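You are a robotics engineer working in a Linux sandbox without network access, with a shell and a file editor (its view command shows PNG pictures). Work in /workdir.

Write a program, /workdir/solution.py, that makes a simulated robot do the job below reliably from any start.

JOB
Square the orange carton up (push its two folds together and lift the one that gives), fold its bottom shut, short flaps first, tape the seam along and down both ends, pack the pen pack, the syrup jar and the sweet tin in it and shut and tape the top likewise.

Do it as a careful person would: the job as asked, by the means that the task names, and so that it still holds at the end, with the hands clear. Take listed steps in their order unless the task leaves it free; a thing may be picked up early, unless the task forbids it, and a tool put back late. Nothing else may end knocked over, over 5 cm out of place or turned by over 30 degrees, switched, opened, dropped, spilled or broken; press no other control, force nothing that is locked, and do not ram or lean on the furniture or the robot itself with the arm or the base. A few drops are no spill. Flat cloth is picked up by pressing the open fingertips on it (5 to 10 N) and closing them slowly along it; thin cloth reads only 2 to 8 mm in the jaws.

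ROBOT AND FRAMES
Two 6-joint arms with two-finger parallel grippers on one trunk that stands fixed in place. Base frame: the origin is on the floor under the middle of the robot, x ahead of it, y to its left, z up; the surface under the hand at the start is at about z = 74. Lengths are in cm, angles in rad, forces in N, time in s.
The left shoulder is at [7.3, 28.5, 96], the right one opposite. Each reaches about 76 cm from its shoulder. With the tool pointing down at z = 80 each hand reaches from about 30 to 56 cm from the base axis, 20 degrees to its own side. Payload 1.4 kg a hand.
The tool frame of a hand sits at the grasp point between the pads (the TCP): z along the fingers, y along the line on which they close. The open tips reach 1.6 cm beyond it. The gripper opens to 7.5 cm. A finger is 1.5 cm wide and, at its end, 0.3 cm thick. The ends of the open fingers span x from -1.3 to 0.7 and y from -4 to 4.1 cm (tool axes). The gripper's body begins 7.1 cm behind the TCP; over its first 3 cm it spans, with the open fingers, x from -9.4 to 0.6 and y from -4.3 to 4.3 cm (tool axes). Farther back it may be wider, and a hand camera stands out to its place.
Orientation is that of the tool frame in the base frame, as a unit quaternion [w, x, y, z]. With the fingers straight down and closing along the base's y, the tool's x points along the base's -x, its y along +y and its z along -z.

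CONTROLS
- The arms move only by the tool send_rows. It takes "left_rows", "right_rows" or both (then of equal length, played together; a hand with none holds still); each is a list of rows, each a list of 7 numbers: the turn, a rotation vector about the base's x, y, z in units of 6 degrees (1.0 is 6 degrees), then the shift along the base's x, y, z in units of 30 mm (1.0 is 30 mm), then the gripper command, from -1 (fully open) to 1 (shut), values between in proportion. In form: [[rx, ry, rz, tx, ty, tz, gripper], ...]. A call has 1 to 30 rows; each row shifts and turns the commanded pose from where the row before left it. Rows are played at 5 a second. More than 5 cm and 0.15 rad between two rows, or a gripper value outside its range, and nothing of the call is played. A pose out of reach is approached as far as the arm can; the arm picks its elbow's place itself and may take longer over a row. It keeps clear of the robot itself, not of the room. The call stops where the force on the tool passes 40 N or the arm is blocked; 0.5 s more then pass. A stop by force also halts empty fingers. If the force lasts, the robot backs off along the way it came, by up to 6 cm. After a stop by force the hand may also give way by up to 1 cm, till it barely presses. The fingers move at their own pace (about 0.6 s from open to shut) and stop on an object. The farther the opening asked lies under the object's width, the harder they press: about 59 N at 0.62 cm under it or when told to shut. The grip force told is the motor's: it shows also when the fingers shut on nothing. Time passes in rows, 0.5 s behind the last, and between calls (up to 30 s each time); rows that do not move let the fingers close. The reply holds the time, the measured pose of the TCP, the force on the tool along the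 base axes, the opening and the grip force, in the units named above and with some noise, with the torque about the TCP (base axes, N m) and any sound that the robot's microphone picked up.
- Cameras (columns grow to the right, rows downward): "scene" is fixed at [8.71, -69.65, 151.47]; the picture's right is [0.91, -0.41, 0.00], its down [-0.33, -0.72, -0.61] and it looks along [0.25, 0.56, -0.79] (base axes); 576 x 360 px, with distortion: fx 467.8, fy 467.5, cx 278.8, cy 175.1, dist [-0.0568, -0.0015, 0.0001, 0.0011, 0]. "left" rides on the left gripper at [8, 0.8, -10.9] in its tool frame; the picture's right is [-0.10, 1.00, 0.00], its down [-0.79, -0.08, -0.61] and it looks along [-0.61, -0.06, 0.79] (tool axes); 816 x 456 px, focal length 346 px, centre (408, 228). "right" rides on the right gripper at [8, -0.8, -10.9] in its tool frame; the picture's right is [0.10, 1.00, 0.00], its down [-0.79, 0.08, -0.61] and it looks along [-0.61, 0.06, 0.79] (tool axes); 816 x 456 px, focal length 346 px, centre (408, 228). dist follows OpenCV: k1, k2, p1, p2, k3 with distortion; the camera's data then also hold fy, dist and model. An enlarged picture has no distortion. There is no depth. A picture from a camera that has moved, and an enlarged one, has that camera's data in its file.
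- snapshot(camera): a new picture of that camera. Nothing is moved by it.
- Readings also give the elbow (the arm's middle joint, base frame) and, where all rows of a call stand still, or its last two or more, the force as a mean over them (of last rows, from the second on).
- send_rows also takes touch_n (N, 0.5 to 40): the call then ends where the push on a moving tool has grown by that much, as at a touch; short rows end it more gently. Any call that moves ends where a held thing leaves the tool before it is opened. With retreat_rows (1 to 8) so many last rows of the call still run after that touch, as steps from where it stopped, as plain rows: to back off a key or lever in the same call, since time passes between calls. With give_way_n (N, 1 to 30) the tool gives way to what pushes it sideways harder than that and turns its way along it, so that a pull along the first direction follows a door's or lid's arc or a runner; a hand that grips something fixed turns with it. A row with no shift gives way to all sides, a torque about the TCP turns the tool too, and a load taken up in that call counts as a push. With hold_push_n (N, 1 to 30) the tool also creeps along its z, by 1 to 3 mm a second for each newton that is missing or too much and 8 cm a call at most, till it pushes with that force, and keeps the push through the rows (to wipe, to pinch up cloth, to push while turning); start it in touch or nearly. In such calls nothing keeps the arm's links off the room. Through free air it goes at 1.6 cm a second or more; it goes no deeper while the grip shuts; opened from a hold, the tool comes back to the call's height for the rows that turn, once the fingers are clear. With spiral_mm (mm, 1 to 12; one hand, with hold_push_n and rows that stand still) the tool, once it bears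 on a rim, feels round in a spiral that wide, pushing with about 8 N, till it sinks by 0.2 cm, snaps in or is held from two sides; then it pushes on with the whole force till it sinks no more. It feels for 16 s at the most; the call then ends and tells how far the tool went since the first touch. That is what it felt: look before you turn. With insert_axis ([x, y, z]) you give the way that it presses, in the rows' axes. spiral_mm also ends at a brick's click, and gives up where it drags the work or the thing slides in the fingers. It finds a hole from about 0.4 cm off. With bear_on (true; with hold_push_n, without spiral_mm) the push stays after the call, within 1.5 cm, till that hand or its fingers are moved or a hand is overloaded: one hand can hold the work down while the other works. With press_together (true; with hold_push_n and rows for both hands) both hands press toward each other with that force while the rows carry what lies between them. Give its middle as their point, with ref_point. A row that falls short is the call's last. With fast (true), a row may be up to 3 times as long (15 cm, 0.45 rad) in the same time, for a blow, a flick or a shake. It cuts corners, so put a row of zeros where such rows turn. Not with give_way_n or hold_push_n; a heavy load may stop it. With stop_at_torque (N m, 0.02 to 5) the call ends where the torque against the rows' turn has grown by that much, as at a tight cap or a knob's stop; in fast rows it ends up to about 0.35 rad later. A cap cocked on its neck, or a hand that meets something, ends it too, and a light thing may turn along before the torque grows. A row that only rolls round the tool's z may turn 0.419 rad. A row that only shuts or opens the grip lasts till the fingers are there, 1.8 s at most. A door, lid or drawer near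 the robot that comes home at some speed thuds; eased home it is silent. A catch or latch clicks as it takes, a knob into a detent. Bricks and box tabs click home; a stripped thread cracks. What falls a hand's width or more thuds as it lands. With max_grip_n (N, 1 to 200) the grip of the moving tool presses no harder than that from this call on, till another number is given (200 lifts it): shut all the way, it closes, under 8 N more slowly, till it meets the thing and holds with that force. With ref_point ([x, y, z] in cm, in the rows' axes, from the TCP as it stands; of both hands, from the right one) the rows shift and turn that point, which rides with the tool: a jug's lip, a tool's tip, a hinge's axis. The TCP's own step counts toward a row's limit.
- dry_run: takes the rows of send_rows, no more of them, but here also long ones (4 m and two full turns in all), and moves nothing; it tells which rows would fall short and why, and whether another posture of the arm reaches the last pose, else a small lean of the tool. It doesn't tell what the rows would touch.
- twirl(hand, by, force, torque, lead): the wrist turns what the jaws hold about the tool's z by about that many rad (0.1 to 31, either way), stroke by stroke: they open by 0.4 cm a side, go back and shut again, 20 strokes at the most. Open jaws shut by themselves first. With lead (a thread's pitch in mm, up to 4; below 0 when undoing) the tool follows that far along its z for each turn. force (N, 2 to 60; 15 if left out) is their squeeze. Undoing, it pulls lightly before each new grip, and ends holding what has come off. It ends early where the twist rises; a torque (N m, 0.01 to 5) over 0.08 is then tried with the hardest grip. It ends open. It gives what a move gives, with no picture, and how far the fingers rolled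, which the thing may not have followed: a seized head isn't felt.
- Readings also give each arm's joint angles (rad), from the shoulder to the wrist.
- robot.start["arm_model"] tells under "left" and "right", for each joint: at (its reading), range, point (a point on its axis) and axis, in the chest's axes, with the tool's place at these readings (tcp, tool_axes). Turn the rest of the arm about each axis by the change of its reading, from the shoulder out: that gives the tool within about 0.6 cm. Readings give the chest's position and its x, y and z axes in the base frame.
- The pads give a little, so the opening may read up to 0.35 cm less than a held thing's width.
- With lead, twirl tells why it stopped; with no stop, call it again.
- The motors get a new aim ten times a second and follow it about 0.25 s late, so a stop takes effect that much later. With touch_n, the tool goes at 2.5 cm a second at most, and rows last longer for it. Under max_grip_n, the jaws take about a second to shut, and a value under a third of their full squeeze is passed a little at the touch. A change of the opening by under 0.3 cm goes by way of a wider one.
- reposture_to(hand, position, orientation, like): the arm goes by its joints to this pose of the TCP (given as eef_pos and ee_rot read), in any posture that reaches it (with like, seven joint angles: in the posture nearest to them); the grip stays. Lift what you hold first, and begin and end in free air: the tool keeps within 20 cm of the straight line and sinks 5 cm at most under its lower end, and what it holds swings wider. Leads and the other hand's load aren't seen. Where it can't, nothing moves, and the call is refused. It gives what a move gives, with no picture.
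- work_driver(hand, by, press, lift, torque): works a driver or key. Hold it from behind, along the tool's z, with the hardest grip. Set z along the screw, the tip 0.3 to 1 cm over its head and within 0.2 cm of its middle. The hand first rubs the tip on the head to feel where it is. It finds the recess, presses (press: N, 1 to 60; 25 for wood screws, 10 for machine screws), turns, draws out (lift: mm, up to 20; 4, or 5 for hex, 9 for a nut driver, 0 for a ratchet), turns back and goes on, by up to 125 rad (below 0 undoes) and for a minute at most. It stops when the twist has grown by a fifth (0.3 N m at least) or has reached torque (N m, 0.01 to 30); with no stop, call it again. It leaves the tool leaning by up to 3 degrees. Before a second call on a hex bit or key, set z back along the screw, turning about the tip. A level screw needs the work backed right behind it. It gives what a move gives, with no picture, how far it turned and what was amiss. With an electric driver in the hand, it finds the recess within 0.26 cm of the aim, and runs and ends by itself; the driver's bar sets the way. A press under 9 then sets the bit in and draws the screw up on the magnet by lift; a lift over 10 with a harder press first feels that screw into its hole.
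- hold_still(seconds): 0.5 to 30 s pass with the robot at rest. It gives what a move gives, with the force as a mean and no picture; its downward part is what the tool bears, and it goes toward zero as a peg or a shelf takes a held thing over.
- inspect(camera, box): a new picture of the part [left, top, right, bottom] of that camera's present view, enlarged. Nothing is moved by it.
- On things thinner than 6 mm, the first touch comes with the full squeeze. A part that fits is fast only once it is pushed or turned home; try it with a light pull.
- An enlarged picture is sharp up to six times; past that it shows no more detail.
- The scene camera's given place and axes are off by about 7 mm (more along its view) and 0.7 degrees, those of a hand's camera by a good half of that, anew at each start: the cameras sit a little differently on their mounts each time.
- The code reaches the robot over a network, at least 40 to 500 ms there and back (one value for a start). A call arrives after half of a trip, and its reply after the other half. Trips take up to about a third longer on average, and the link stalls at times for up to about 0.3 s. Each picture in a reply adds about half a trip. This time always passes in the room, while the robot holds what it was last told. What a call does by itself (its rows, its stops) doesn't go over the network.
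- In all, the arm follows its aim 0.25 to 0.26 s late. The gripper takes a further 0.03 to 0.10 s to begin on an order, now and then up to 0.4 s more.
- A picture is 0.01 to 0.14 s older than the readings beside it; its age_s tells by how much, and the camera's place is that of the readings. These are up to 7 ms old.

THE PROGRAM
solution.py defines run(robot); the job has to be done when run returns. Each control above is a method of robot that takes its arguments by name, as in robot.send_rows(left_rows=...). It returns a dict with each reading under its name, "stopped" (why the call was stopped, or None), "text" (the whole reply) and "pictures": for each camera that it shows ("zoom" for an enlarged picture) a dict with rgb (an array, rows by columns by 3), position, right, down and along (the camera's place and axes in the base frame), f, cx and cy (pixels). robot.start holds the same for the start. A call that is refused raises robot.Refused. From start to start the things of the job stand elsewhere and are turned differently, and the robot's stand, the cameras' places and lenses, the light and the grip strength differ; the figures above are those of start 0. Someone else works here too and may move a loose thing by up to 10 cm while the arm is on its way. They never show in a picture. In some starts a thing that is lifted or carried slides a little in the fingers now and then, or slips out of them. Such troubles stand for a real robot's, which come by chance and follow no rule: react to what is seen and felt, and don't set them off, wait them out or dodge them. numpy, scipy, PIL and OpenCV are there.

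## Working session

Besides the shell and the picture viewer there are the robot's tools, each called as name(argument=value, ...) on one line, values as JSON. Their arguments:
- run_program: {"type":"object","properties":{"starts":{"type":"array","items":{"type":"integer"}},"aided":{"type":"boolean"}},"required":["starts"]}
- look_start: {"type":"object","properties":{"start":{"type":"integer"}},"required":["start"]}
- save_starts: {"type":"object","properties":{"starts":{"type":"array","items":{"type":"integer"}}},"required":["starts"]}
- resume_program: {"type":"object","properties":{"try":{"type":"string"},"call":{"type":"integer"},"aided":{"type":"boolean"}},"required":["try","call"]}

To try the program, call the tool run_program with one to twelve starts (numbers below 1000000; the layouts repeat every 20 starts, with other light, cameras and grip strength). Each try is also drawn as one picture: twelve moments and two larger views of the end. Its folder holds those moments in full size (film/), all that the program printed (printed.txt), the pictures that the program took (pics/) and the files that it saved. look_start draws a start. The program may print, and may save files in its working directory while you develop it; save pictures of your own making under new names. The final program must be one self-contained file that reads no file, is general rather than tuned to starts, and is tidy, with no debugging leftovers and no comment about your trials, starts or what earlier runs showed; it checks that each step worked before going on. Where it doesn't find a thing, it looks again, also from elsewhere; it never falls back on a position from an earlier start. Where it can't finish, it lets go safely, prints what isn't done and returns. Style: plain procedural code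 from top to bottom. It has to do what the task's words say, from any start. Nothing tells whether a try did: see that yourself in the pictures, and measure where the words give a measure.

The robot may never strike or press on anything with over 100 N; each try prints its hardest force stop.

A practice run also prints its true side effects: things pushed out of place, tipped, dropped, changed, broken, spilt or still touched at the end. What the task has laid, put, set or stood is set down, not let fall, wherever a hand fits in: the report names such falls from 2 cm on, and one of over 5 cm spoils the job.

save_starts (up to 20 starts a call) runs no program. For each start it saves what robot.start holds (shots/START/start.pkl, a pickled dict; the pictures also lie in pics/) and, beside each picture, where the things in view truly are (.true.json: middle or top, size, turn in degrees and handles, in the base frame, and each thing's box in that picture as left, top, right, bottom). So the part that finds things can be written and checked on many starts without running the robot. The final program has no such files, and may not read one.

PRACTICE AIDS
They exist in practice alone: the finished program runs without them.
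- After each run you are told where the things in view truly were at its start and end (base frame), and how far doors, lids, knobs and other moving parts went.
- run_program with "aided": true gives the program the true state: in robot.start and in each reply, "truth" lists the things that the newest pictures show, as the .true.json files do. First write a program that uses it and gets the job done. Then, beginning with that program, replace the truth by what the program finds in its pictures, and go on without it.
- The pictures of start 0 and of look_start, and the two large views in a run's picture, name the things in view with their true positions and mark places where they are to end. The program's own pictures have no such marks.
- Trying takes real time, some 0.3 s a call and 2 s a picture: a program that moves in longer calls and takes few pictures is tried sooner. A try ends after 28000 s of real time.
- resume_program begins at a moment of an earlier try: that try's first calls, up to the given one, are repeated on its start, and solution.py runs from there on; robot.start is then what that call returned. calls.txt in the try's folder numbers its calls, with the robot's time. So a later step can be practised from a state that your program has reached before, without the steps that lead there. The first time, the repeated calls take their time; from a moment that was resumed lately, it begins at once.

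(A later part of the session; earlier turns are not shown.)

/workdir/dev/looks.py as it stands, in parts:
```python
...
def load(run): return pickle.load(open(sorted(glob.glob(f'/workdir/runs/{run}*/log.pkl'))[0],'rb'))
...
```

run_program(starts=[100,102,103,107,108,109,110,113,114,119])

```text
start 100: the program ran to its end; ended at 899 s after 504 calls; force stops 0; side effects: none; picture: runs/084_start100/film.png
truly, at the start (base frame, cm): orange carton middle [31.5, -17.5, 74.2], turned -90.0 degrees; pen pack middle [38.4, 0.1, 75.1], turned -3.0 degrees; orange carton inside top [26.5, -17.5, 81.8], turned -90.0 degrees; syrup jar middle [19.3, 6.8, 75.9], turned 12.0 degrees; sweet tin middle [32.1, 18.5, 75.4], turned 17.0 degrees; orange carton back top flap middle [40.9, -32.5, 75.1], turned to 0.0 degrees (shut 90.0, open 0.0); orange carton back wall middle [31.5, -32.5, 75.1], turned to 178.0 degrees (shut 90.0, open 0.0); orange carton right top flap middle [40.5, -35.5, 74.4], turned to -0.0 degrees (shut 90.0, open 0.0); orange carton right wall middle [31.5, -35.5, 74.4], turned to 2.0 degrees (shut 90.0, open 0.0); orange carton back bottom flap middle [22.1, -32.5, 75.1], turned to 0.0 degrees (shut 90.0, open 0.0); orange carton right bottom flap middle [22.5, -35.5, 74.4], turned to -0.0 degrees (shut 90.0, open 0.0); orange carton left bottom flap middle [22.5, -14.5, 74.8], turned to 0.0 degrees (shut 90.0, open 0.0); orange carton left wall middle [31.5, -14.5, 74.8], turned to 2.0 degrees (shut 90.0, open 0.0); orange carton front top flap middle [40.9, -17.5, 74.2], turned to 0.0 degrees (shut 90.0, open 0.0); orange carton left top flap middle [40.5, -14.5, 74.8], turned to 0.0 degrees (shut 90.0, open 0.0); orange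 carton front bottom flap middle [22.1, -17.5, 74.2], turned to 0.0 degrees (shut 90.0, open 0.0)
truly, at the end (base frame, cm): orange carton middle [44.6, 9.2, 79.7], turned -27.0 degrees; orange carton left top flap middle [35.4, 5.5, 84.9], turned to 90.4 degrees (shut 90.0, open 0.0); orange carton left wall middle [31.9, 7.1, 79.7], turned to 87.4 degrees (shut 90.0, open 0.0); orange carton back top flap middle [39.9, -1.3, 85.3], turned to 90.2 degrees (shut 90.0, open 0.0); orange carton front top flap middle [42.9, 5.8, 85.3], turned to 90.3 degrees (shut 90.0, open 0.0); orange carton back wall middle [38.2, -4.7, 79.7], turned to 92.6 degrees (shut 90.0, open 0.0); orange carton right top flap middle [47.4, -1.1, 84.8], turned to 91.5 degrees (shut 90.0, open 0.0); orange carton right wall middle [50.9, -2.7, 79.7], turned to 87.4 degrees (shut 90.0, open 0.0)
truly, parts that move: orange carton back top flap turns from 90 (shut) to 0 (open) degrees: 0 at the start, -2.3 to 90.4 on the way, 90.2 at the end; orange carton back wall turns from 90 (shut) to 0 (open) degrees: 178 at the start, 47.1 to 178 on the way, 92.6 at the end; orange carton right top flap turns from 90 (shut) to 0 (open) degrees: -0 at the start, -3.4 to 171.3 on the way, 91.5 at the end; orange carton right wall turns from 90 (shut) to 0 (open) degrees: 2 at the start, 2 to 132.9 on the way, 87.4 at the end; orange carton back bottom flap turns from 90 (shut) to 0 (open) degrees: 0 at the start, -2.1 to 90.3 on the way, 90 at the end; orange carton right bottom flap turns from 90 (shut) to 0 (open) degrees: -0 at the start, -0 to 172 on the way, 89.7 at the end; orange carton left bottom flap turns from 90 (shut) to 0 (open) degrees: 0 at the start, -1.5 to 172 on the way, 89.7 at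 the end; orange carton left wall turns from 90 (shut) to 0 (open) degrees: 2 at the start, 2 to 132.9 on the way, 87.4 at the end

start 102: the program ran to its end; ended at 952 s after 484 calls; force stops 0; side effects: none; picture: runs/084_start102/film.png
truly, at the start (base frame, cm): orange carton middle [39.9, -13.6, 74.2], turned -76.0 degrees; pen pack middle [55.5, 26.1, 75.1], turned -68.0 degrees; orange carton inside top [35.1, -14.8, 81.8], turned -76.0 degrees; syrup jar middle [37.2, 24.3, 75.9], turned -122.0 degrees; sweet tin middle [40.6, 6.5, 75.4], turned -42.0 degrees; orange carton left bottom flap middle [30.5, -12.8, 74.8], turned to 0.0 degrees (shut 90.0, open 0.0); orange carton front bottom flap middle [30.8, -15.8, 74.2], turned to 0.0 degrees (shut 90.0, open 0.0); orange carton left wall middle [39.2, -10.7, 74.8], turned to 2.0 degrees (shut 90.0, open 0.0); orange carton back bottom flap middle [34.4, -30.4, 75.1], turned to 0.0 degrees (shut 90.0, open 0.0); orange carton back wall middle [43.5, -28.1, 75.1], turned to 178.0 degrees (shut 90.0, open 0.0); orange carton left top flap middle [47.9, -8.5, 74.8], turned to 0.0 degrees (shut 90.0, open 0.0); orange carton right bottom flap middle [35.5, -33.2, 74.4], turned to -0.0 degrees (shut 90.0, open 0.0); orange carton front top flap middle [49.0, -11.4, 74.2], turned to 0.0 degrees (shut 90.0, open 0.0); orange carton right wall middle [44.2, -31.1, 74.4], turned to 2.0 degrees (shut 90.0, open 0.0); orange carton back top flap middle [52.6, -25.9, 75.1], turned to 0.0 degrees (shut 90.0, open 0.0); leaflet middle [67.7, -10.5, 87.3], turned -81.0 degrees
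truly, at the end (base frame, cm): orange carton middle [45.0, 9.3, 79.7], turned -34.0 degrees; orange carton left top flap middle [35.4, 6.7, 84.8], turned to 91.1 degrees (shut 90.0, open 0.0); orange carton left wall middle [32.1, 8.7, 79.7], turned to 87.5 degrees (shut 90.0, open 0.0); orange carton front top flap middle [42.9, 6.2, 85.3], turned to 90.3 degrees (shut 90.0, open 0.0); orange carton back top flap middle [39.2, -0.6, 85.3], turned to 90.2 degrees (shut 90.0, open 0.0); orange carton back wall middle [37.1, -3.8, 79.7], turned to 92.5 degrees (shut 90.0, open 0.0); orange carton right top flap middle [46.7, -1.2, 84.6], turned to 94.8 degrees (shut 90.0, open 0.0); orange carton right wall middle [49.9, -3.1, 79.7], turned to 87.5 degrees (shut 90.0, open 0.0)
truly, parts that move: orange carton left bottom flap turns from 90 (shut) to 0 (open) degrees: 0 at the start, -0.3 to 172 on the way, 89.7 at the end; orange carton front bottom flap turns from 90 (shut) to 0 (open) degrees: 0 at the start, -7.4 to 90.4 on the way, 90 at the end; orange carton left wall turns from 90 (shut) to 0 (open) degrees: 2 at the start, 2 to 132.9 on the way, 87.5 at the end; orange carton back bottom flap turns from 90 (shut) to 0 (open) degrees: 0 at the start, 0 to 90.4 on the way, 90 at the end; orange carton back wall turns from 90 (shut) to 0 (open) degrees: 178 at the start, 47.1 to 178 on the way, 92.5 at the end; orange carton left top flap turns from 90 (shut) to 0 (open) degrees: 0 at the start, -2.3 to 172 on the way, 91.1 at the end; orange carton right bottom flap turns from 90 (shut) to 0 (open) degrees: -0 at the start, -0 to 172 on the way, 89.7 at the end; orange carton front top flap turns from 90 (shut) to 0 (open) degrees: 0 at the start, -7 to 90.4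 on the way, 90.3 at the end
Trouble while trying to square the carton up: the folds did not give.

start 103: the program ran to its end; ended at 875 s after 503 calls; force stops 0; side effects: none; picture: runs/084_start103/film.png
truly, at the start (base frame, cm): orange carton middle [36.3, -14.2, 74.2], turned -74.0 degrees; pen pack middle [55.1, 28.9, 75.1], turned -26.0 degrees; orange carton inside top [31.6, -15.6, 81.8], turned -74.0 degrees; syrup jar middle [38.4, 11.5, 75.9], turned 105.0 degrees; sweet tin middle [37.2, 2.0, 75.4], turned 91.0 degrees; orange carton front bottom flap middle [27.3, -16.9, 74.2], turned to 0.0 degrees (shut 90.0, open 0.0); orange carton left bottom flap middle [26.9, -13.9, 74.8], turned to 0.0 degrees (shut 90.0, open 0.0); orange carton left wall middle [35.5, -11.3, 74.8], turned to 2.0 degrees (shut 90.0, open 0.0); orange carton back bottom flap middle [31.6, -31.2, 75.1], turned to 0.0 degrees (shut 90.0, open 0.0); orange carton back wall middle [40.6, -28.6, 75.1], turned to 178.0 degrees (shut 90.0, open 0.0); orange carton front top flap middle [45.3, -11.6, 74.2], turned to 0.0 degrees (shut 90.0, open 0.0); orange carton left top flap middle [44.1, -8.8, 74.8], turned to 0.0 degrees (shut 90.0, open 0.0); orange carton back top flap middle [49.6, -25.9, 75.1], turned to 0.0 degrees (shut 90.0, open 0.0); red tape gun middle [42.0, -46.2, 76.9], turned 2.0 degrees; leaflet middle [67.8, -12.1, 87.3], turned -94.0 degrees
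truly, at the end (base frame, cm): orange carton middle [44.0, 8.9, 79.7], turned -31.0 degrees; orange carton left top flap middle [34.5, 5.8, 84.9], turned to 90.3 degrees (shut 90.0, open 0.0); orange carton left wall middle [31.1, 7.6, 79.7], turned to 87.4 degrees (shut 90.0, open 0.0); orange carton front top flap middle [42.0, 5.6, 85.3], turned to 90.3 degrees (shut 90.0, open 0.0); orange carton back top flap middle [38.6, -1.4, 85.3], turned to 90.1 degrees (shut 90.0, open 0.0); orange carton back wall middle [36.7, -4.6, 79.7], turned to 92.6 degrees (shut 90.0, open 0.0); orange carton right top flap middle [46.1, -1.5, 84.8], turned to 91.3 degrees (shut 90.0, open 0.0); orange carton right wall middle [49.5, -3.3, 79.7], turned to 87.4 degrees (shut 90.0, open 0.0)
truly, parts that move: orange carton front bottom flap turns from 90 (shut) to 0 (open) degrees: 0 at the start, -7.2 to 90.3 on the way, 90 at the end; orange carton left bottom flap turns from 90 (shut) to 0 (open) degrees: 0 at the start, -0.1 to 172 on the way, 89.7 at the end; orange carton left wall turns from 90 (shut) to 0 (open) degrees: 2 at the start, 2 to 133.2 on the way, 87.4 at the end; orange carton back bottom flap turns from 90 (shut) to 0 (open) degrees: 0 at the start, -3.1 to 90.4 on the way, 90 at the end; orange carton back wall turns from 90 (shut) to 0 (open) degrees: 178 at the start, 46.8 to 178 on the way, 92.6 at the end; orange carton front top flap turns from 90 (shut) to 0 (open) degrees: 0 at the start, -7 to 90.3 on the way, 90.3 at the end; orange carton left top flap turns from 90 (shut) to 0 (open) degrees: 0 at the start, -1.5 to 168.5 on the way, 90.3 at the end; orange carton back top flap turns from 90 (shut) to 0 (open) degrees: 0 at the start, -4.7 to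 90.4 on the way, 90.1 at the end
Trouble while trying to move the goods aside: stopped in row 5 (left hand): the held thing left the tool; the commanded pose is now the measured one.

start 107: the program ran to its end; ended at 878 s after 513 calls; force stops 0; side effects: none; picture: runs/084_start107/film.png
truly, at the start (base frame, cm): pen pack middle [39.1, -0.4, 75.1], turned -37.0 degrees; orange carton inside top [23.8, -23.8, 81.8], turned -70.0 degrees; syrup jar middle [26.9, 6.9, 75.9], turned 147.0 degrees; sweet tin middle [53.7, 8.9, 75.4], turned 131.0 degrees; orange carton left wall middle [27.5, -19.3, 74.8], turned to 2.0 degrees (shut 90.0, open 0.0); orange carton back wall middle [33.6, -36.2, 75.1], turned to 178.0 degrees (shut 90.0, open 0.0); orange carton front bottom flap middle [19.7, -25.4, 74.2], turned to 0.0 degrees (shut 90.0, open 0.0); orange carton left bottom flap middle [19.0, -22.4, 74.8], turned to 0.0 degrees (shut 90.0, open 0.0); orange carton back bottom flap middle [24.8, -39.4, 75.1], turned to 0.0 degrees (shut 90.0, open 0.0); orange carton right wall middle [34.7, -39.1, 74.4], turned to 2.0 degrees (shut 90.0, open 0.0); orange carton right bottom flap middle [26.2, -42.1, 74.4], turned to -0.0 degrees (shut 90.0, open 0.0); orange carton front top flap middle [37.3, -18.9, 74.2], turned to 0.0 degrees (shut 90.0, open 0.0); orange carton left top flap middle [35.9, -16.2, 74.8], turned to 0.0 degrees (shut 90.0, open 0.0); orange carton back top flap middle [42.4, -33.0, 75.1], turned to 0.0 degrees (shut 90.0, open 0.0); leaflet middle [63.9, -21.9, 87.3], turned -97.0 degrees
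truly, at the end (base frame, cm): orange carton middle [43.1, 8.0, 79.7], turned -29.0 degrees; orange carton left top flap middle [33.7, 4.6, 84.8], turned to 91.0 degrees (shut 90.0, open 0.0); orange carton back top flap middle [38.1, -2.4, 85.3], turned to 90.2 degrees (shut 90.0, open 0.0); orange carton left wall middle [30.3, 6.3, 79.7], turned to 87.4 degrees (shut 90.0, open 0.0); orange carton front top flap middle [41.3, 4.7, 85.3], turned to 90.2 degrees (shut 90.0, open 0.0); orange carton back wall middle [36.2, -5.7, 79.7], turned to 92.6 degrees (shut 90.0, open 0.0); orange carton right top flap middle [45.6, -2.3, 84.9], turned to 90.5 degrees (shut 90.0, open 0.0); orange carton right wall middle [49.0, -4.0, 79.7], turned to 87.4 degrees (shut 90.0, open 0.0)
truly, parts that move: orange carton left wall turns from 90 (shut) to 0 (open) degrees: 2 at the start, 2 to 131.3 on the way, 87.4 at the end; orange carton back wall turns from 90 (shut) to 0 (open) degrees: 178 at the start, 48.7 to 178 on the way, 92.6 at the end; orange carton front bottom flap turns from 90 (shut) to 0 (open) degrees: 0 at the start, -8 to 90.4 on the way, 90 at the end; orange carton left bottom flap turns from 90 (shut) to 0 (open) degrees: 0 at the start, -2 to 172 on the way, 89.7 at the end; orange carton back bottom flap turns from 90 (shut) to 0 (open) degrees: 0 at the start, -4.6 to 90.4 on the way, 90 at the end; orange carton right wall turns from 90 (shut) to 0 (open) degrees: 2 at the start, 2 to 131.3 on the way, 87.4 at the end; orange carton right bottom flap turns from 90 (shut) to 0 (open) degrees: -0 at the start, -0 to 172 on the way, 89.7 at the end; orange carton front top flap turns from 90 (shut) to 0 (open) degrees: 0 at the start, -7.5 to 90.3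 on the way, 90.2 at the end

start 108: the program ran to its end; ended at 871 s after 494 calls; force stops 0; side effects: none; picture: runs/084_start108/film.png
truly, at the start (base frame, cm): pen pack middle [54.5, 5.7, 75.1], turned 153.0 degrees; orange carton inside top [29.1, -15.0, 81.8], turned -88.0 degrees; syrup jar middle [36.6, 4.8, 75.9], turned -26.0 degrees; sweet tin middle [33.8, 13.0, 75.4], turned 158.0 degrees; orange carton back wall middle [34.5, -29.9, 75.1], turned to 178.0 degrees (shut 90.0, open 0.0); orange carton back bottom flap middle [25.1, -30.1, 75.1], turned to 0.0 degrees (shut 90.0, open 0.0); orange carton left wall middle [34.0, -11.9, 74.8], turned to 2.0 degrees (shut 90.0, open 0.0); orange carton front bottom flap middle [24.7, -15.1, 74.2], turned to 0.0 degrees (shut 90.0, open 0.0); orange carton left bottom flap middle [25.0, -12.1, 74.8], turned to 0.0 degrees (shut 90.0, open 0.0); orange carton back top flap middle [43.9, -29.6, 75.1], turned to 0.0 degrees (shut 90.0, open 0.0); orange carton front top flap middle [43.4, -14.6, 74.2], turned to 0.0 degrees (shut 90.0, open 0.0); orange carton left top flap middle [43.0, -11.6, 74.8], turned to 0.0 degrees (shut 90.0, open 0.0); leaflet middle [69.0, -25.8, 87.3], turned -81.0 degrees; red tape gun middle [36.9, -58.1, 76.9], turned 19.0 degrees
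truly, at the end (base frame, cm): orange carton middle [44.4, 9.2, 79.7], turned -30.0 degrees; orange carton left top flap middle [34.9, 6.0, 84.8], turned to 91.1 degrees (shut 90.0, open 0.0); orange carton left wall middle [31.6, 7.8, 79.7], turned to 87.4 degrees (shut 90.0, open 0.0); orange carton back top flap middle [39.1, -1.1, 85.3], turned to 90.2 degrees (shut 90.0, open 0.0); orange carton front top flap middle [42.4, 5.9, 85.3], turned to 90.3 degrees (shut 90.0, open 0.0); orange carton back wall middle [37.2, -4.4, 79.7], turned to 92.6 degrees (shut 90.0, open 0.0); orange carton right top flap middle [46.6, -1.2, 84.6], turned to 94.4 degrees (shut 90.0, open 0.0); orange carton right wall middle [50.0, -3.0, 79.7], turned to 87.4 degrees (shut 90.0, open 0.0)
truly, parts that move: orange carton back wall turns from 90 (shut) to 0 (open) degrees: 178 at the start, 49 to 178 on the way, 92.6 at the end; orange carton back bottom flap turns from 90 (shut) to 0 (open) degrees: 0 at the start, -0.5 to 90.4 on the way, 90 at the end; orange carton left wall turns from 90 (shut) to 0 (open) degrees: 2 at the start, 2 to 131 on the way, 87.4 at the end; orange carton front bottom flap turns from 90 (shut) to 0 (open) degrees: 0 at the start, -7.9 to 90.4 on the way, 90.1 at the end; orange carton left bottom flap turns from 90 (shut) to 0 (open) degrees: 0 at the start, -0.1 to 172 on the way, 89.7 at the end; orange carton back top flap turns from 90 (shut) to 0 (open) degrees: 0 at the start, -0.7 to 90.4 on the way, 90.2 at the end; orange carton front top flap turns from 90 (shut) to 0 (open) degrees: 0 at the start, -7.3 to 90.3 on the way, 90.3 at the end; orange carton left top flap turns from 90 (shut) to 0 (open) degrees: 0 at the start, -1.5 to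 172 on the way, 91.1 at the end

start 109: the program ran to its end; ended at 922 s after 484 calls; force stops 0; side effects: none; picture: runs/084_start109/film.png
truly, at the start (base frame, cm): orange carton middle [46.4, -10.3, 74.2], turned -78.0 degrees; pen pack middle [53.3, 9.0, 75.1], turned -11.0 degrees; orange carton inside top [41.5, -11.3, 81.8], turned -78.0 degrees; syrup jar middle [43.1, 26.4, 75.9], turned 117.0 degrees; sweet tin middle [44.4, 18.4, 75.4], turned 14.0 degrees; orange carton left bottom flap middle [36.9, -9.2, 74.8], turned to 0.0 degrees (shut 90.0, open 0.0); orange carton front bottom flap middle [37.2, -12.3, 74.2], turned to 0.0 degrees (shut 90.0, open 0.0); orange carton back bottom flap middle [40.3, -26.9, 75.1], turned to 0.0 degrees (shut 90.0, open 0.0); orange carton left wall middle [45.7, -7.4, 74.8], turned to 2.0 degrees (shut 90.0, open 0.0); orange carton right bottom flap middle [41.3, -29.8, 74.4], turned to -0.0 degrees (shut 90.0, open 0.0); orange carton back wall middle [49.4, -25.0, 75.1], turned to 178.0 degrees (shut 90.0, open 0.0); orange carton right wall middle [50.1, -27.9, 74.4], turned to 2.0 degrees (shut 90.0, open 0.0); orange carton left top flap middle [54.5, -5.5, 74.8], turned to 0.0 degrees (shut 90.0, open 0.0); orange carton front top flap middle [55.5, -8.4, 74.2], turned to 0.0 degrees (shut 90.0, open 0.0); orange carton back top flap middle [58.6, -23.0, 75.1], turned to 0.0 degrees (shut 90.0, open 0.0)
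truly, at the end (base frame, cm): orange carton middle [44.7, 10.1, 79.7], turned -26.0 degrees; orange carton left top flap middle [35.5, 6.2, 84.9], turned to 90.4 degrees (shut 90.0, open 0.0); orange carton left wall middle [32.0, 7.7, 79.7], turned to 87.4 degrees (shut 90.0, open 0.0); orange carton back top flap middle [40.2, -0.6, 85.3], turned to 90.1 degrees (shut 90.0, open 0.0); orange carton front top flap middle [43.0, 6.7, 85.3], turned to 90.3 degrees (shut 90.0, open 0.0); orange carton back wall middle [38.5, -4.0, 79.7], turned to 92.6 degrees (shut 90.0, open 0.0); orange carton right top flap middle [47.7, -0.1, 84.8], turned to 91.7 degrees (shut 90.0, open 0.0); orange carton right wall middle [51.2, -1.7, 79.7], turned to 87.4 degrees (shut 90.0, open 0.0)
truly, parts that move: orange carton left bottom flap turns from 90 (shut) to 0 (open) degrees: 0 at the start, -2.6 to 172 on the way, 89.7 at the end; orange carton front bottom flap turns from 90 (shut) to 0 (open) degrees: 0 at the start, -7.6 to 90.4 on the way, 90 at the end; orange carton back bottom flap turns from 90 (shut) to 0 (open) degrees: 0 at the start, -3.6 to 90.3 on the way, 90 at the end; orange carton left wall turns from 90 (shut) to 0 (open) degrees: 2 at the start, 2 to 129.8 on the way, 87.4 at the end; orange carton right bottom flap turns from 90 (shut) to 0 (open) degrees: -0 at the start, -0 to 170.4 on the way, 89.7 at the end; orange carton back wall turns from 90 (shut) to 0 (open) degrees: 178 at the start, 50.2 to 178 on the way, 92.6 at the end; orange carton right wall turns from 90 (shut) to 0 (open) degrees: 2 at the start, 2 to 129.8 on the way, 87.4 at the end; orange carton left top flap turns from 90 (shut) to 0 (open) degrees: 0 at the start, -1.5 to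 170.8 on the way, 90.4 at the end

start 110: the program ran to its end; ended at 884 s after 498 calls; force stops 0; side effects: none; picture: runs/084_start110/film.png
truly, at the start (base frame, cm): orange carton middle [35.7, -21.4, 74.2], turned -109.0 degrees; pen pack middle [51.5, 17.4, 75.1], turned 95.0 degrees; orange carton inside top [31.0, -19.8, 81.8], turned -109.0 degrees; syrup jar middle [51.6, -2.0, 75.9], turned 129.0 degrees; sweet tin middle [29.8, 8.3, 75.4], turned 45.0 degrees; orange carton left wall middle [36.6, -18.5, 74.8], turned to 2.0 degrees (shut 90.0, open 0.0); orange carton front bottom flap middle [26.8, -18.3, 74.2], turned to 0.0 degrees (shut 90.0, open 0.0); orange carton left bottom flap middle [28.1, -15.6, 74.8], turned to 0.0 degrees (shut 90.0, open 0.0); orange carton back wall middle [30.8, -35.6, 75.1], turned to 178.0 degrees (shut 90.0, open 0.0); orange carton back bottom flap middle [21.9, -32.5, 75.1], turned to 0.0 degrees (shut 90.0, open 0.0); orange carton left top flap middle [45.2, -21.5, 74.8], turned to 0.0 degrees (shut 90.0, open 0.0); orange carton front top flap middle [44.5, -24.4, 74.2], turned to 0.0 degrees (shut 90.0, open 0.0); orange carton back top flap middle [39.7, -38.6, 75.1], turned to 0.0 degrees (shut 90.0, open 0.0); red tape gun middle [37.1, -57.8, 76.9], turned -2.0 degrees; leaflet middle [68.9, -15.2, 87.3], turned -94.0 degrees
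truly, at the end (base frame, cm): orange carton middle [43.4, 7.9, 79.7], turned -31.0 degrees; orange carton left top flap middle [33.9, 4.8, 84.9], turned to 90.7 degrees (shut 90.0, open 0.0); orange carton back top flap middle [38.0, -2.3, 85.3], turned to 90.1 degrees (shut 90.0, open 0.0); orange carton left wall middle [30.6, 6.6, 79.7], turned to 87.4 degrees (shut 90.0, open 0.0); orange carton front top flap middle [41.5, 4.6, 85.3], turned to 90.3 degrees (shut 90.0, open 0.0); orange carton back wall middle [36.1, -5.6, 79.7], turned to 92.6 degrees (shut 90.0, open 0.0); orange carton right top flap middle [45.6, -2.5, 84.9], turned to 90.6 degrees (shut 90.0, open 0.0); orange carton right wall middle [48.9, -4.4, 79.7], turned to 87.4 degrees (shut 90.0, open 0.0)
truly, parts that move: orange carton left wall turns from 90 (shut) to 0 (open) degrees: 2 at the start, 2 to 133.6 on the way, 87.4 at the end; orange carton front bottom flap turns from 90 (shut) to 0 (open) degrees: 0 at the start, -8 to 90.4 on the way, 90 at the end; orange carton left bottom flap turns from 90 (shut) to 0 (open) degrees: 0 at the start, -1.2 to 172 on the way, 89.7 at the end; orange carton back wall turns from 90 (shut) to 0 (open) degrees: 178 at the start, 46.4 to 178 on the way, 92.6 at the end; orange carton back bottom flap turns from 90 (shut) to 0 (open) degrees: 0 at the start, -2.3 to 90.4 on the way, 90 at the end; orange carton left top flap turns from 90 (shut) to 0 (open) degrees: 0 at the start, -0.5 to 172 on the way, 90.7 at the end; orange carton front top flap turns from 90 (shut) to 0 (open) degrees: 0 at the start, -7.1 to 90.3 on the way, 90.3 at the end; orange carton back top flap turns from 90 (shut) to 0 (open) degrees: 0 at the start, -0.4 to 90.4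 on the way, 90.1 at the end

start 113: the program ran to its end; ended at 866 s after 498 calls; force stops 0; side effects: none; picture: runs/084_start113/film.png
truly, at the start (base frame, cm): orange carton middle [31.0, -22.0, 74.2], turned -111.0 degrees; pen pack middle [38.6, 19.8, 75.1], turned 7.0 degrees; orange carton inside top [26.4, -20.3, 81.8], turned -111.0 degrees; syrup jar middle [20.5, 9.9, 75.9], turned -8.0 degrees; sweet tin middle [32.1, 3.2, 75.4], turned -7.0 degrees; orange carton left wall middle [32.1, -19.2, 74.8], turned to 2.0 degrees (shut 90.0, open 0.0); orange carton left top flap middle [40.5, -22.5, 74.8], turned to 0.0 degrees (shut 90.0, open 0.0); orange carton front top flap middle [39.8, -25.4, 74.2], turned to 0.0 degrees (shut 90.0, open 0.0); orange carton left bottom flap middle [23.7, -16.0, 74.8], turned to 0.0 degrees (shut 90.0, open 0.0); orange carton front bottom flap middle [22.3, -18.7, 74.2], turned to 0.0 degrees (shut 90.0, open 0.0); orange carton back wall middle [25.6, -36.0, 75.1], turned to 178.0 degrees (shut 90.0, open 0.0); orange carton back top flap middle [34.4, -39.4, 75.1], turned to 0.0 degrees (shut 90.0, open 0.0); orange carton back bottom flap middle [16.9, -32.6, 75.1], turned to 0.0 degrees (shut 90.0, open 0.0); orange carton right wall middle [24.5, -38.8, 74.4], turned to 2.0 degrees (shut 90.0, open 0.0); orange carton right top flap middle [32.9, -42.1, 74.4], turned to -0.0 degrees (shut 90.0, open 0.0); orange carton right bottom flap middle [16.1, -35.6, 74.4], turned to -0.0 degrees (shut 90.0, open 0.0)
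truly, at the end (base frame, cm): orange carton middle [43.8, 8.5, 79.7], turned -27.0 degrees; orange carton left top flap middle [34.5, 4.9, 84.9], turned to 90.8 degrees (shut 90.0, open 0.0); orange carton back top flap middle [39.1, -2.0, 85.3], turned to 90.1 degrees (shut 90.0, open 0.0); orange carton left wall middle [31.1, 6.5, 79.7], turned to 87.4 degrees (shut 90.0, open 0.0); orange carton front top flap middle [42.0, 5.1, 85.3], turned to 90.3 degrees (shut 90.0, open 0.0); orange carton back wall middle [37.3, -5.4, 79.7], turned to 92.6 degrees (shut 90.0, open 0.0); orange carton right top flap middle [46.6, -1.8, 84.7], turned to 93.5 degrees (shut 90.0, open 0.0); orange carton right wall middle [50.0, -3.4, 79.7], turned to 87.4 degrees (shut 90.0, open 0.0)
truly, parts that move: orange carton left wall turns from 90 (shut) to 0 (open) degrees: 2 at the start, 2 to 132.1 on the way, 87.4 at the end; orange carton left top flap turns from 90 (shut) to 0 (open) degrees: 0 at the start, -0.6 to 172 on the way, 90.8 at the end; orange carton front top flap turns from 90 (shut) to 0 (open) degrees: 0 at the start, -6.8 to 90.3 on the way, 90.3 at the end; orange carton left bottom flap turns from 90 (shut) to 0 (open) degrees: 0 at the start, -2.9 to 172 on the way, 89.7 at the end; orange carton front bottom flap turns from 90 (shut) to 0 (open) degrees: 0 at the start, -8.2 to 90.4 on the way, 90 at the end; orange carton back wall turns from 90 (shut) to 0 (open) degrees: 178 at the start, 47.9 to 178 on the way, 92.6 at the end; orange carton back top flap turns from 90 (shut) to 0 (open) degrees: 0 at the start, -2.1 to 90.4 on the way, 90.1 at the end; orange carton back bottom flap turns from 90 (shut) to 0 (open) degrees: 0 at the start, -1.7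 to 90.3 on the way, 90 at the end

start 114: the program ran to its end; ended at 955 s after 499 calls; force stops 0; side effects: none; picture: runs/084_start114/film.png
truly, at the start (base frame, cm): orange carton middle [36.0, -16.6, 74.2], turned -67.0 degrees; pen pack middle [28.6, 19.0, 75.1], turned -68.0 degrees; orange carton inside top [31.4, -18.5, 81.8], turned -67.0 degrees; syrup jar middle [30.8, 4.4, 75.9], turned -83.0 degrees; sweet tin middle [38.6, 5.8, 75.4], turned -115.0 degrees; orange carton back bottom flap middle [33.1, -34.1, 75.1], turned to 0.0 degrees (shut 90.0, open 0.0); orange carton back wall middle [41.7, -30.5, 75.1], turned to 178.0 degrees (shut 90.0, open 0.0); orange carton right bottom flap middle [34.6, -36.7, 74.4], turned to -0.0 degrees (shut 90.0, open 0.0); orange carton front bottom flap middle [27.3, -20.2, 74.2], turned to 0.0 degrees (shut 90.0, open 0.0); orange carton left bottom flap middle [26.5, -17.3, 74.8], turned to 0.0 degrees (shut 90.0, open 0.0); orange carton right wall middle [42.9, -33.3, 74.4], turned to 2.0 degrees (shut 90.0, open 0.0); orange carton left wall middle [34.8, -13.9, 74.8], turned to 2.0 degrees (shut 90.0, open 0.0); orange carton back top flap middle [50.4, -26.9, 75.1], turned to 0.0 degrees (shut 90.0, open 0.0); orange carton front top flap middle [44.7, -13.0, 74.2], turned to 0.0 degrees (shut 90.0, open 0.0); orange carton left top flap middle [43.1, -10.4, 74.8], turned to 0.0 degrees (shut 90.0, open 0.0); red tape gun middle [35.8, -58.5, 76.9], turned 19.0 degrees
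truly, at the end (base frame, cm): orange carton middle [44.9, 9.7, 79.7], turned -33.0 degrees; orange carton left top flap middle [35.4, 6.9, 84.8], turned to 91.3 degrees (shut 90.0, open 0.0); orange carton left wall middle [32.1, 8.8, 79.7], turned to 87.4 degrees (shut 90.0, open 0.0); orange carton front top flap middle [42.9, 6.5, 85.3], turned to 90.3 degrees (shut 90.0, open 0.0); orange carton back top flap middle [39.2, -0.4, 85.3], turned to 90.2 degrees (shut 90.0, open 0.0); orange carton back wall middle [37.2, -3.6, 79.7], turned to 92.6 degrees (shut 90.0, open 0.0); orange carton right top flap middle [46.7, -0.8, 84.7], turned to 93.9 degrees (shut 90.0, open 0.0); orange carton right wall middle [50.0, -2.7, 79.7], turned to 87.4 degrees (shut 90.0, open 0.0)
truly, parts that move: orange carton back bottom flap turns from 90 (shut) to 0 (open) degrees: 0 at the start, 0 to 90.4 on the way, 90 at the end; orange carton back wall turns from 90 (shut) to 0 (open) degrees: 178 at the start, 50.3 to 178 on the way, 92.6 at the end; orange carton right bottom flap turns from 90 (shut) to 0 (open) degrees: -0 at the start, -0 to 172 on the way, 89.7 at the end; orange carton front bottom flap turns from 90 (shut) to 0 (open) degrees: 0 at the start, -7.6 to 90.4 on the way, 90 at the end; orange carton left bottom flap turns from 90 (shut) to 0 (open) degrees: 0 at the start, -0.6 to 172 on the way, 89.7 at the end; orange carton right wall turns from 90 (shut) to 0 (open) degrees: 2 at the start, 2 to 129.7 on the way, 87.4 at the end; orange carton left wall turns from 90 (shut) to 0 (open) degrees: 2 at the start, 2 to 129.7 on the way, 87.4 at the end; orange carton back top flap turns from 90 (shut) to 0 (open) degrees: 0 at the start, -0.5 to 90.4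 on the way, 90.2 at the end

start 119: the program ran to its end; ended at 957 s after 527 calls; force stops 0; side effects: none; picture: runs/084_start119/film.png
truly, at the start (base frame, cm): orange carton middle [33.5, -24.6, 74.2], turned -70.0 degrees; pen pack middle [52.9, 9.7, 75.1], turned 44.0 degrees; orange carton inside top [28.9, -26.3, 81.8], turned -70.0 degrees; syrup jar middle [43.1, -7.9, 75.9], turned -151.0 degrees; sweet tin middle [33.7, 2.4, 75.4], turned -41.0 degrees; orange carton left wall middle [32.5, -21.8, 74.8], turned to 2.0 degrees (shut 90.0, open 0.0); orange carton left bottom flap middle [24.1, -24.8, 74.8], turned to 0.0 degrees (shut 90.0, open 0.0); orange carton front bottom flap middle [24.7, -27.8, 74.2], turned to 0.0 degrees (shut 90.0, open 0.0); orange carton left top flap middle [41.0, -18.7, 74.8], turned to 0.0 degrees (shut 90.0, open 0.0); orange carton back wall middle [38.6, -38.7, 75.1], turned to 178.0 degrees (shut 90.0, open 0.0); orange carton front top flap middle [42.4, -21.4, 74.2], turned to 0.0 degrees (shut 90.0, open 0.0); orange carton back bottom flap middle [29.7, -41.9, 75.1], turned to 0.0 degrees (shut 90.0, open 0.0); orange carton back top flap middle [47.4, -35.6, 75.1], turned to 0.0 degrees (shut 90.0, open 0.0)
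truly, at the end (base frame, cm): orange carton middle [44.5, 9.0, 79.7], turned -26.0 degrees; orange carton left top flap middle [35.3, 5.2, 84.9], turned to 90.7 degrees (shut 90.0, open 0.0); orange carton left wall middle [31.8, 6.7, 79.7], turned to 87.4 degrees (shut 90.0, open 0.0); orange carton back top flap middle [40.0, -1.6, 85.3], turned to 90.2 degrees (shut 90.0, open 0.0); orange carton front top flap middle [42.8, 5.6, 85.3], turned to 90.3 degrees (shut 90.0, open 0.0); orange carton back wall middle [38.3, -5.1, 79.7], turned to 92.6 degrees (shut 90.0, open 0.0); orange carton right top flap middle [47.5, -1.2, 84.7], turned to 92.9 degrees (shut 90.0, open 0.0); orange carton right wall middle [51.0, -2.8, 79.7], turned to 87.4 degrees (shut 90.0, open 0.0)
truly, parts that move: orange carton left wall turns from 90 (shut) to 0 (open) degrees: 2 at the start, 2 to 130.5 on the way, 87.4 at the end; orange carton left bottom flap turns from 90 (shut) to 0 (open) degrees: 0 at the start, -3.4 to 172 on the way, 89.7 at the end; orange carton front bottom flap turns from 90 (shut) to 0 (open) degrees: 0 at the start, -8.6 to 90.4 on the way, 90 at the end; orange carton left top flap turns from 90 (shut) to 0 (open) degrees: 0 at the start, -1.5 to 172 on the way, 90.7 at the end; orange carton back wall turns from 90 (shut) to 0 (open) degrees: 178 at the start, 49.5 to 178 on the way, 92.6 at the end; orange carton front top flap turns from 90 (shut) to 0 (open) degrees: 0 at the start, -7.6 to 90.3 on the way, 90.3 at the end; orange carton back bottom flap turns from 90 (shut) to 0 (open) degrees: 0 at the start, -4.7 to 90.3 on the way, 90 at the end; orange carton back top flap turns from 90 (shut) to 0 (open) degrees: 0 at the start, -0.7 to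 90.4 on the way, 90.2 at the end
Trouble while trying to stand the carton at the work place: row 11 (row 11: joint 6 at its end (1 is at the shoulder); short by 0.3 cm and 0.035 rad).
```

View /workdir/runs/084_start100/film.png

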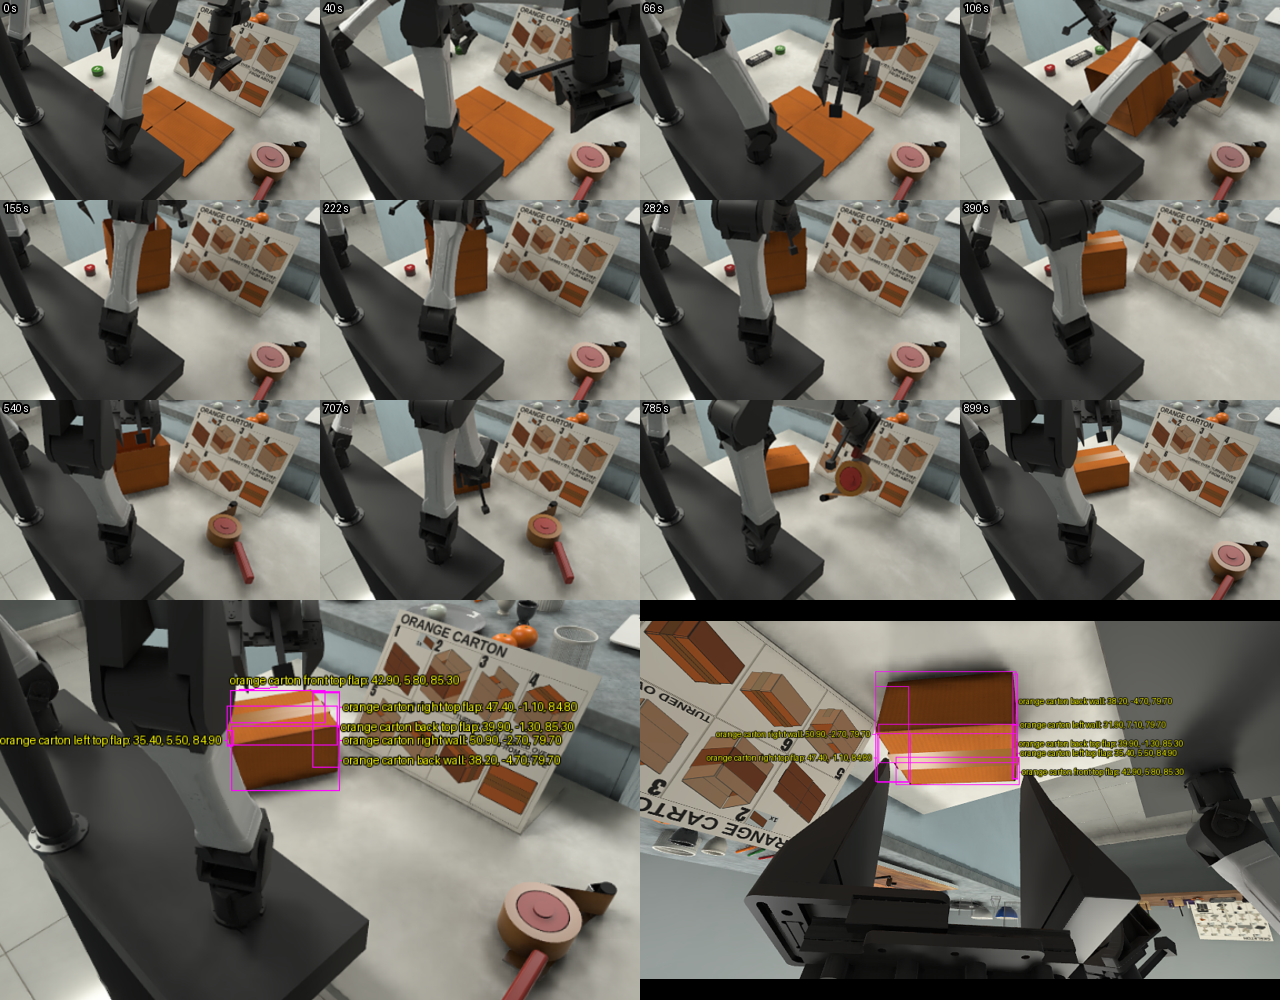

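```bash
cd /workdir; cp solution.py dev/final_084.py; ls runs/084_start100/pics | tail -24; ls runs/084_start100/pics | wc -l
```

```text
463_left.json
463_left.png
464_right.json
464_right.png
484_left.json
484_left.png
485_right.json
485_right.png
487_right.json
487_right.png
492_left.json
492_left.png
498_left.json
498_left.png
542_left.json
542_left.png
543_right.json
543_right.png
545_right.json
545_right.png
547_right.json
547_right.png
556_right.json
556_right.png
156
```

```bash
cd /workdir && cat runs/084_start100/pics/545_right.json | head -c 600; echo; cat > dev/verify.py <<'E'
import sys,glob,json,os,numpy as np
from PIL import Image,ImageDraw
sys.path.insert(0,'/workdir/dev')
def crop(f,p,size,w=230):
    c=json.load(open(f[:-4]+'.json'));R=np.array([c['right'],c['down'],c['along']]);q=R@(np.array(p)-c['position']);u,v=q[:2]/q[2]*c['f']+[c['cx'],c['cy']];h=size*c['f']/q[2]/2
    i=Image.open(f).convert('RGB').crop((int(u-h),int(v-h*.8),int(u+h),int(v+h*.8))).resize((w,int(w*.8)),Image.LANCZOS).rotate(180)
    return Image.fromarray(np.uint8(255*(np.array(i)/255)**0.7))
rows=[]
for d in [x for a in sys.argv[1:] for x in sorted(glob.glob('/workdir/runs/%s*'%a))]:
    fs=sorted(glob.glob(d+'/pics/*.png'),key=lambda f:int(os.path.basename(f).split('_')[0]));C=[json.load(open(f[:-4]+'.json')) for f in fs]
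    far=[k for k,c in enumerate(C) if 'right' in os.path.basename(fs[k]) and np.linalg.norm(np.array(c['position'])-(52.6,-28.9,91.6))<4.5 and abs(c['along'][2]+.34)<.15]
    bot=[k for k in far if k<len(fs)*0 or True]
    ins=[k for k,c in enumerate(C) if 'left' in os.path.basename(fs[k])]
    # last check before the packing, and last of all
    gaps=np.diff(far);b=far[int(np.argmax(gaps))] if len(far)>1 else far[0];t=far[-1]
    near=[k for k in range(b,t) if 'left' in os.path.basename(fs[k]) and np.hypot(C[k]['position'][0]-36,C[k]['position'][1]-10)<14 and 98<C[k]['position'][2]<108]
    farv=[k for k in range(b,t) if 'right' in os.path.basename(fs[k]) and np.hypot(C[k]['position'][0]-44,C[k]['position'][1]+14)<14 and 98<C[k]['position'][2]<108]
    r=[crop(fs[b-2],(40,2,87),30),crop(fs[b],(48,-3,87),24),crop(fs[t-2],(40,2,81),30),crop(fs[t],(48,-3,81),24),crop(fs[t-1],(41,1,83),28)]
    ImageDraw.Draw(r[0]).text((2,2),os.path.basename(d)+' n=%d'%len(far),fill=(0,0,255));rows.append(r)
w,h=rows[0][0].size;W=Image.new('RGB',(w*len(rows[0]),h*len(rows)))
for j,r in enumerate(rows):
    for i,x in enumerate(r):W.paste(x,(i*w,j*h))
W.save('/workdir/v/a.png')
E
python3 dev/verify.py 084_start10[02378]; cp v/a.png v/b.png; python3 dev/verify.py 084_start109 084_start11
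```

```text
{"position": [53.68, -28.14, 91.75], "right": [-0.9516, -0.2842, -0.1167], "down": [-0.1685, 0.1651, 0.9718], "along": [-0.257, 0.9445, -0.205], "f": 346.4, "cx": 408.0, "cy": 228.0, "age_s": 0.08}Traceback (most recent call last):
  File "/workdir/dev/verify.py", line 15, in <module>
    gaps=np.diff(far);b=far[int(np.argmax(gaps))] if len(far)>1 else far[0];t=far[-1]
                                                                     ~~~^^^
IndexError: list index out of range
Traceback (most recent call last):
  File "/workdir/dev/verify.py", line 15, in <module>
    gaps=np.diff(far);b=far[int(np.argmax(gaps))] if len(far)>1 else far[0];t=far[-1]
                                                                     ~~~^^^
IndexError: list index out of range
```

View /workdir/v/b.png

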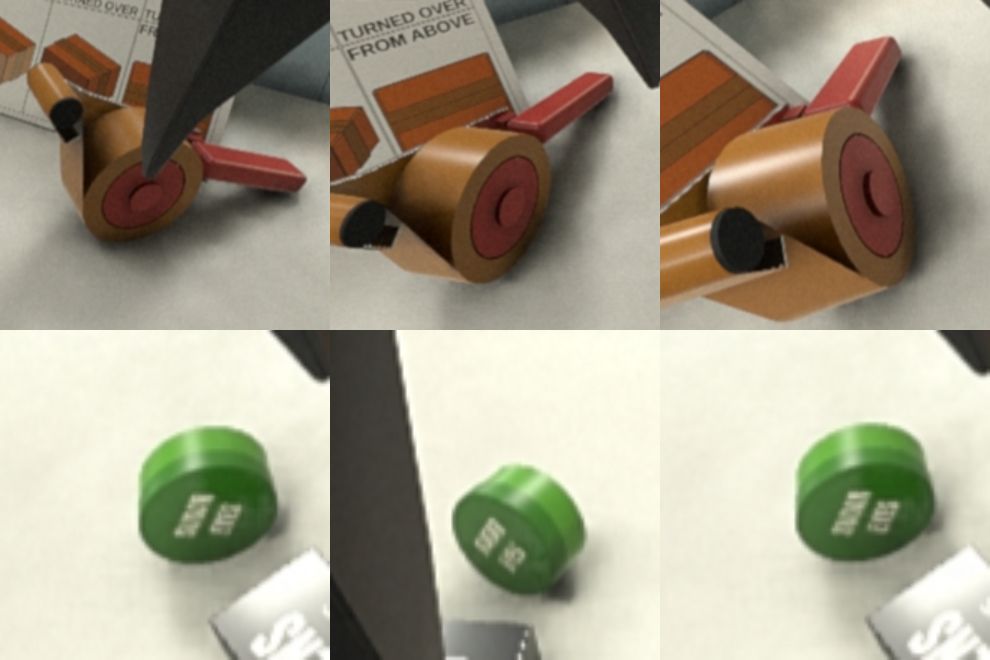

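View /workdir/v/a.png

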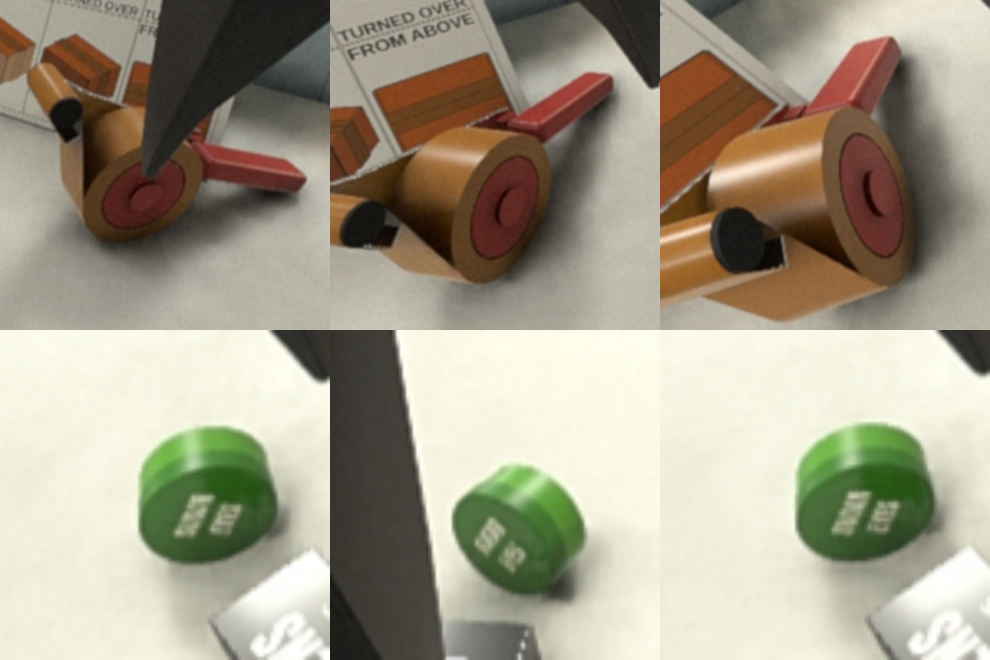

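```bash
cd /workdir && sed -i "s/<4.5 and abs(c\['along'\]\[2\]+.34)<.15/<6 and c['along'][1]>.8/" dev/verify.py; python3 dev/verify.py '084_start10[02378]'; cp v/a.png v/b.png; python3 dev/verify.py 084_start109 084_start11; for d in runs/084*; do ls $d/pics | wc -l; done
```

```text
156
142
156
158
148
148
152
148
150
164
```

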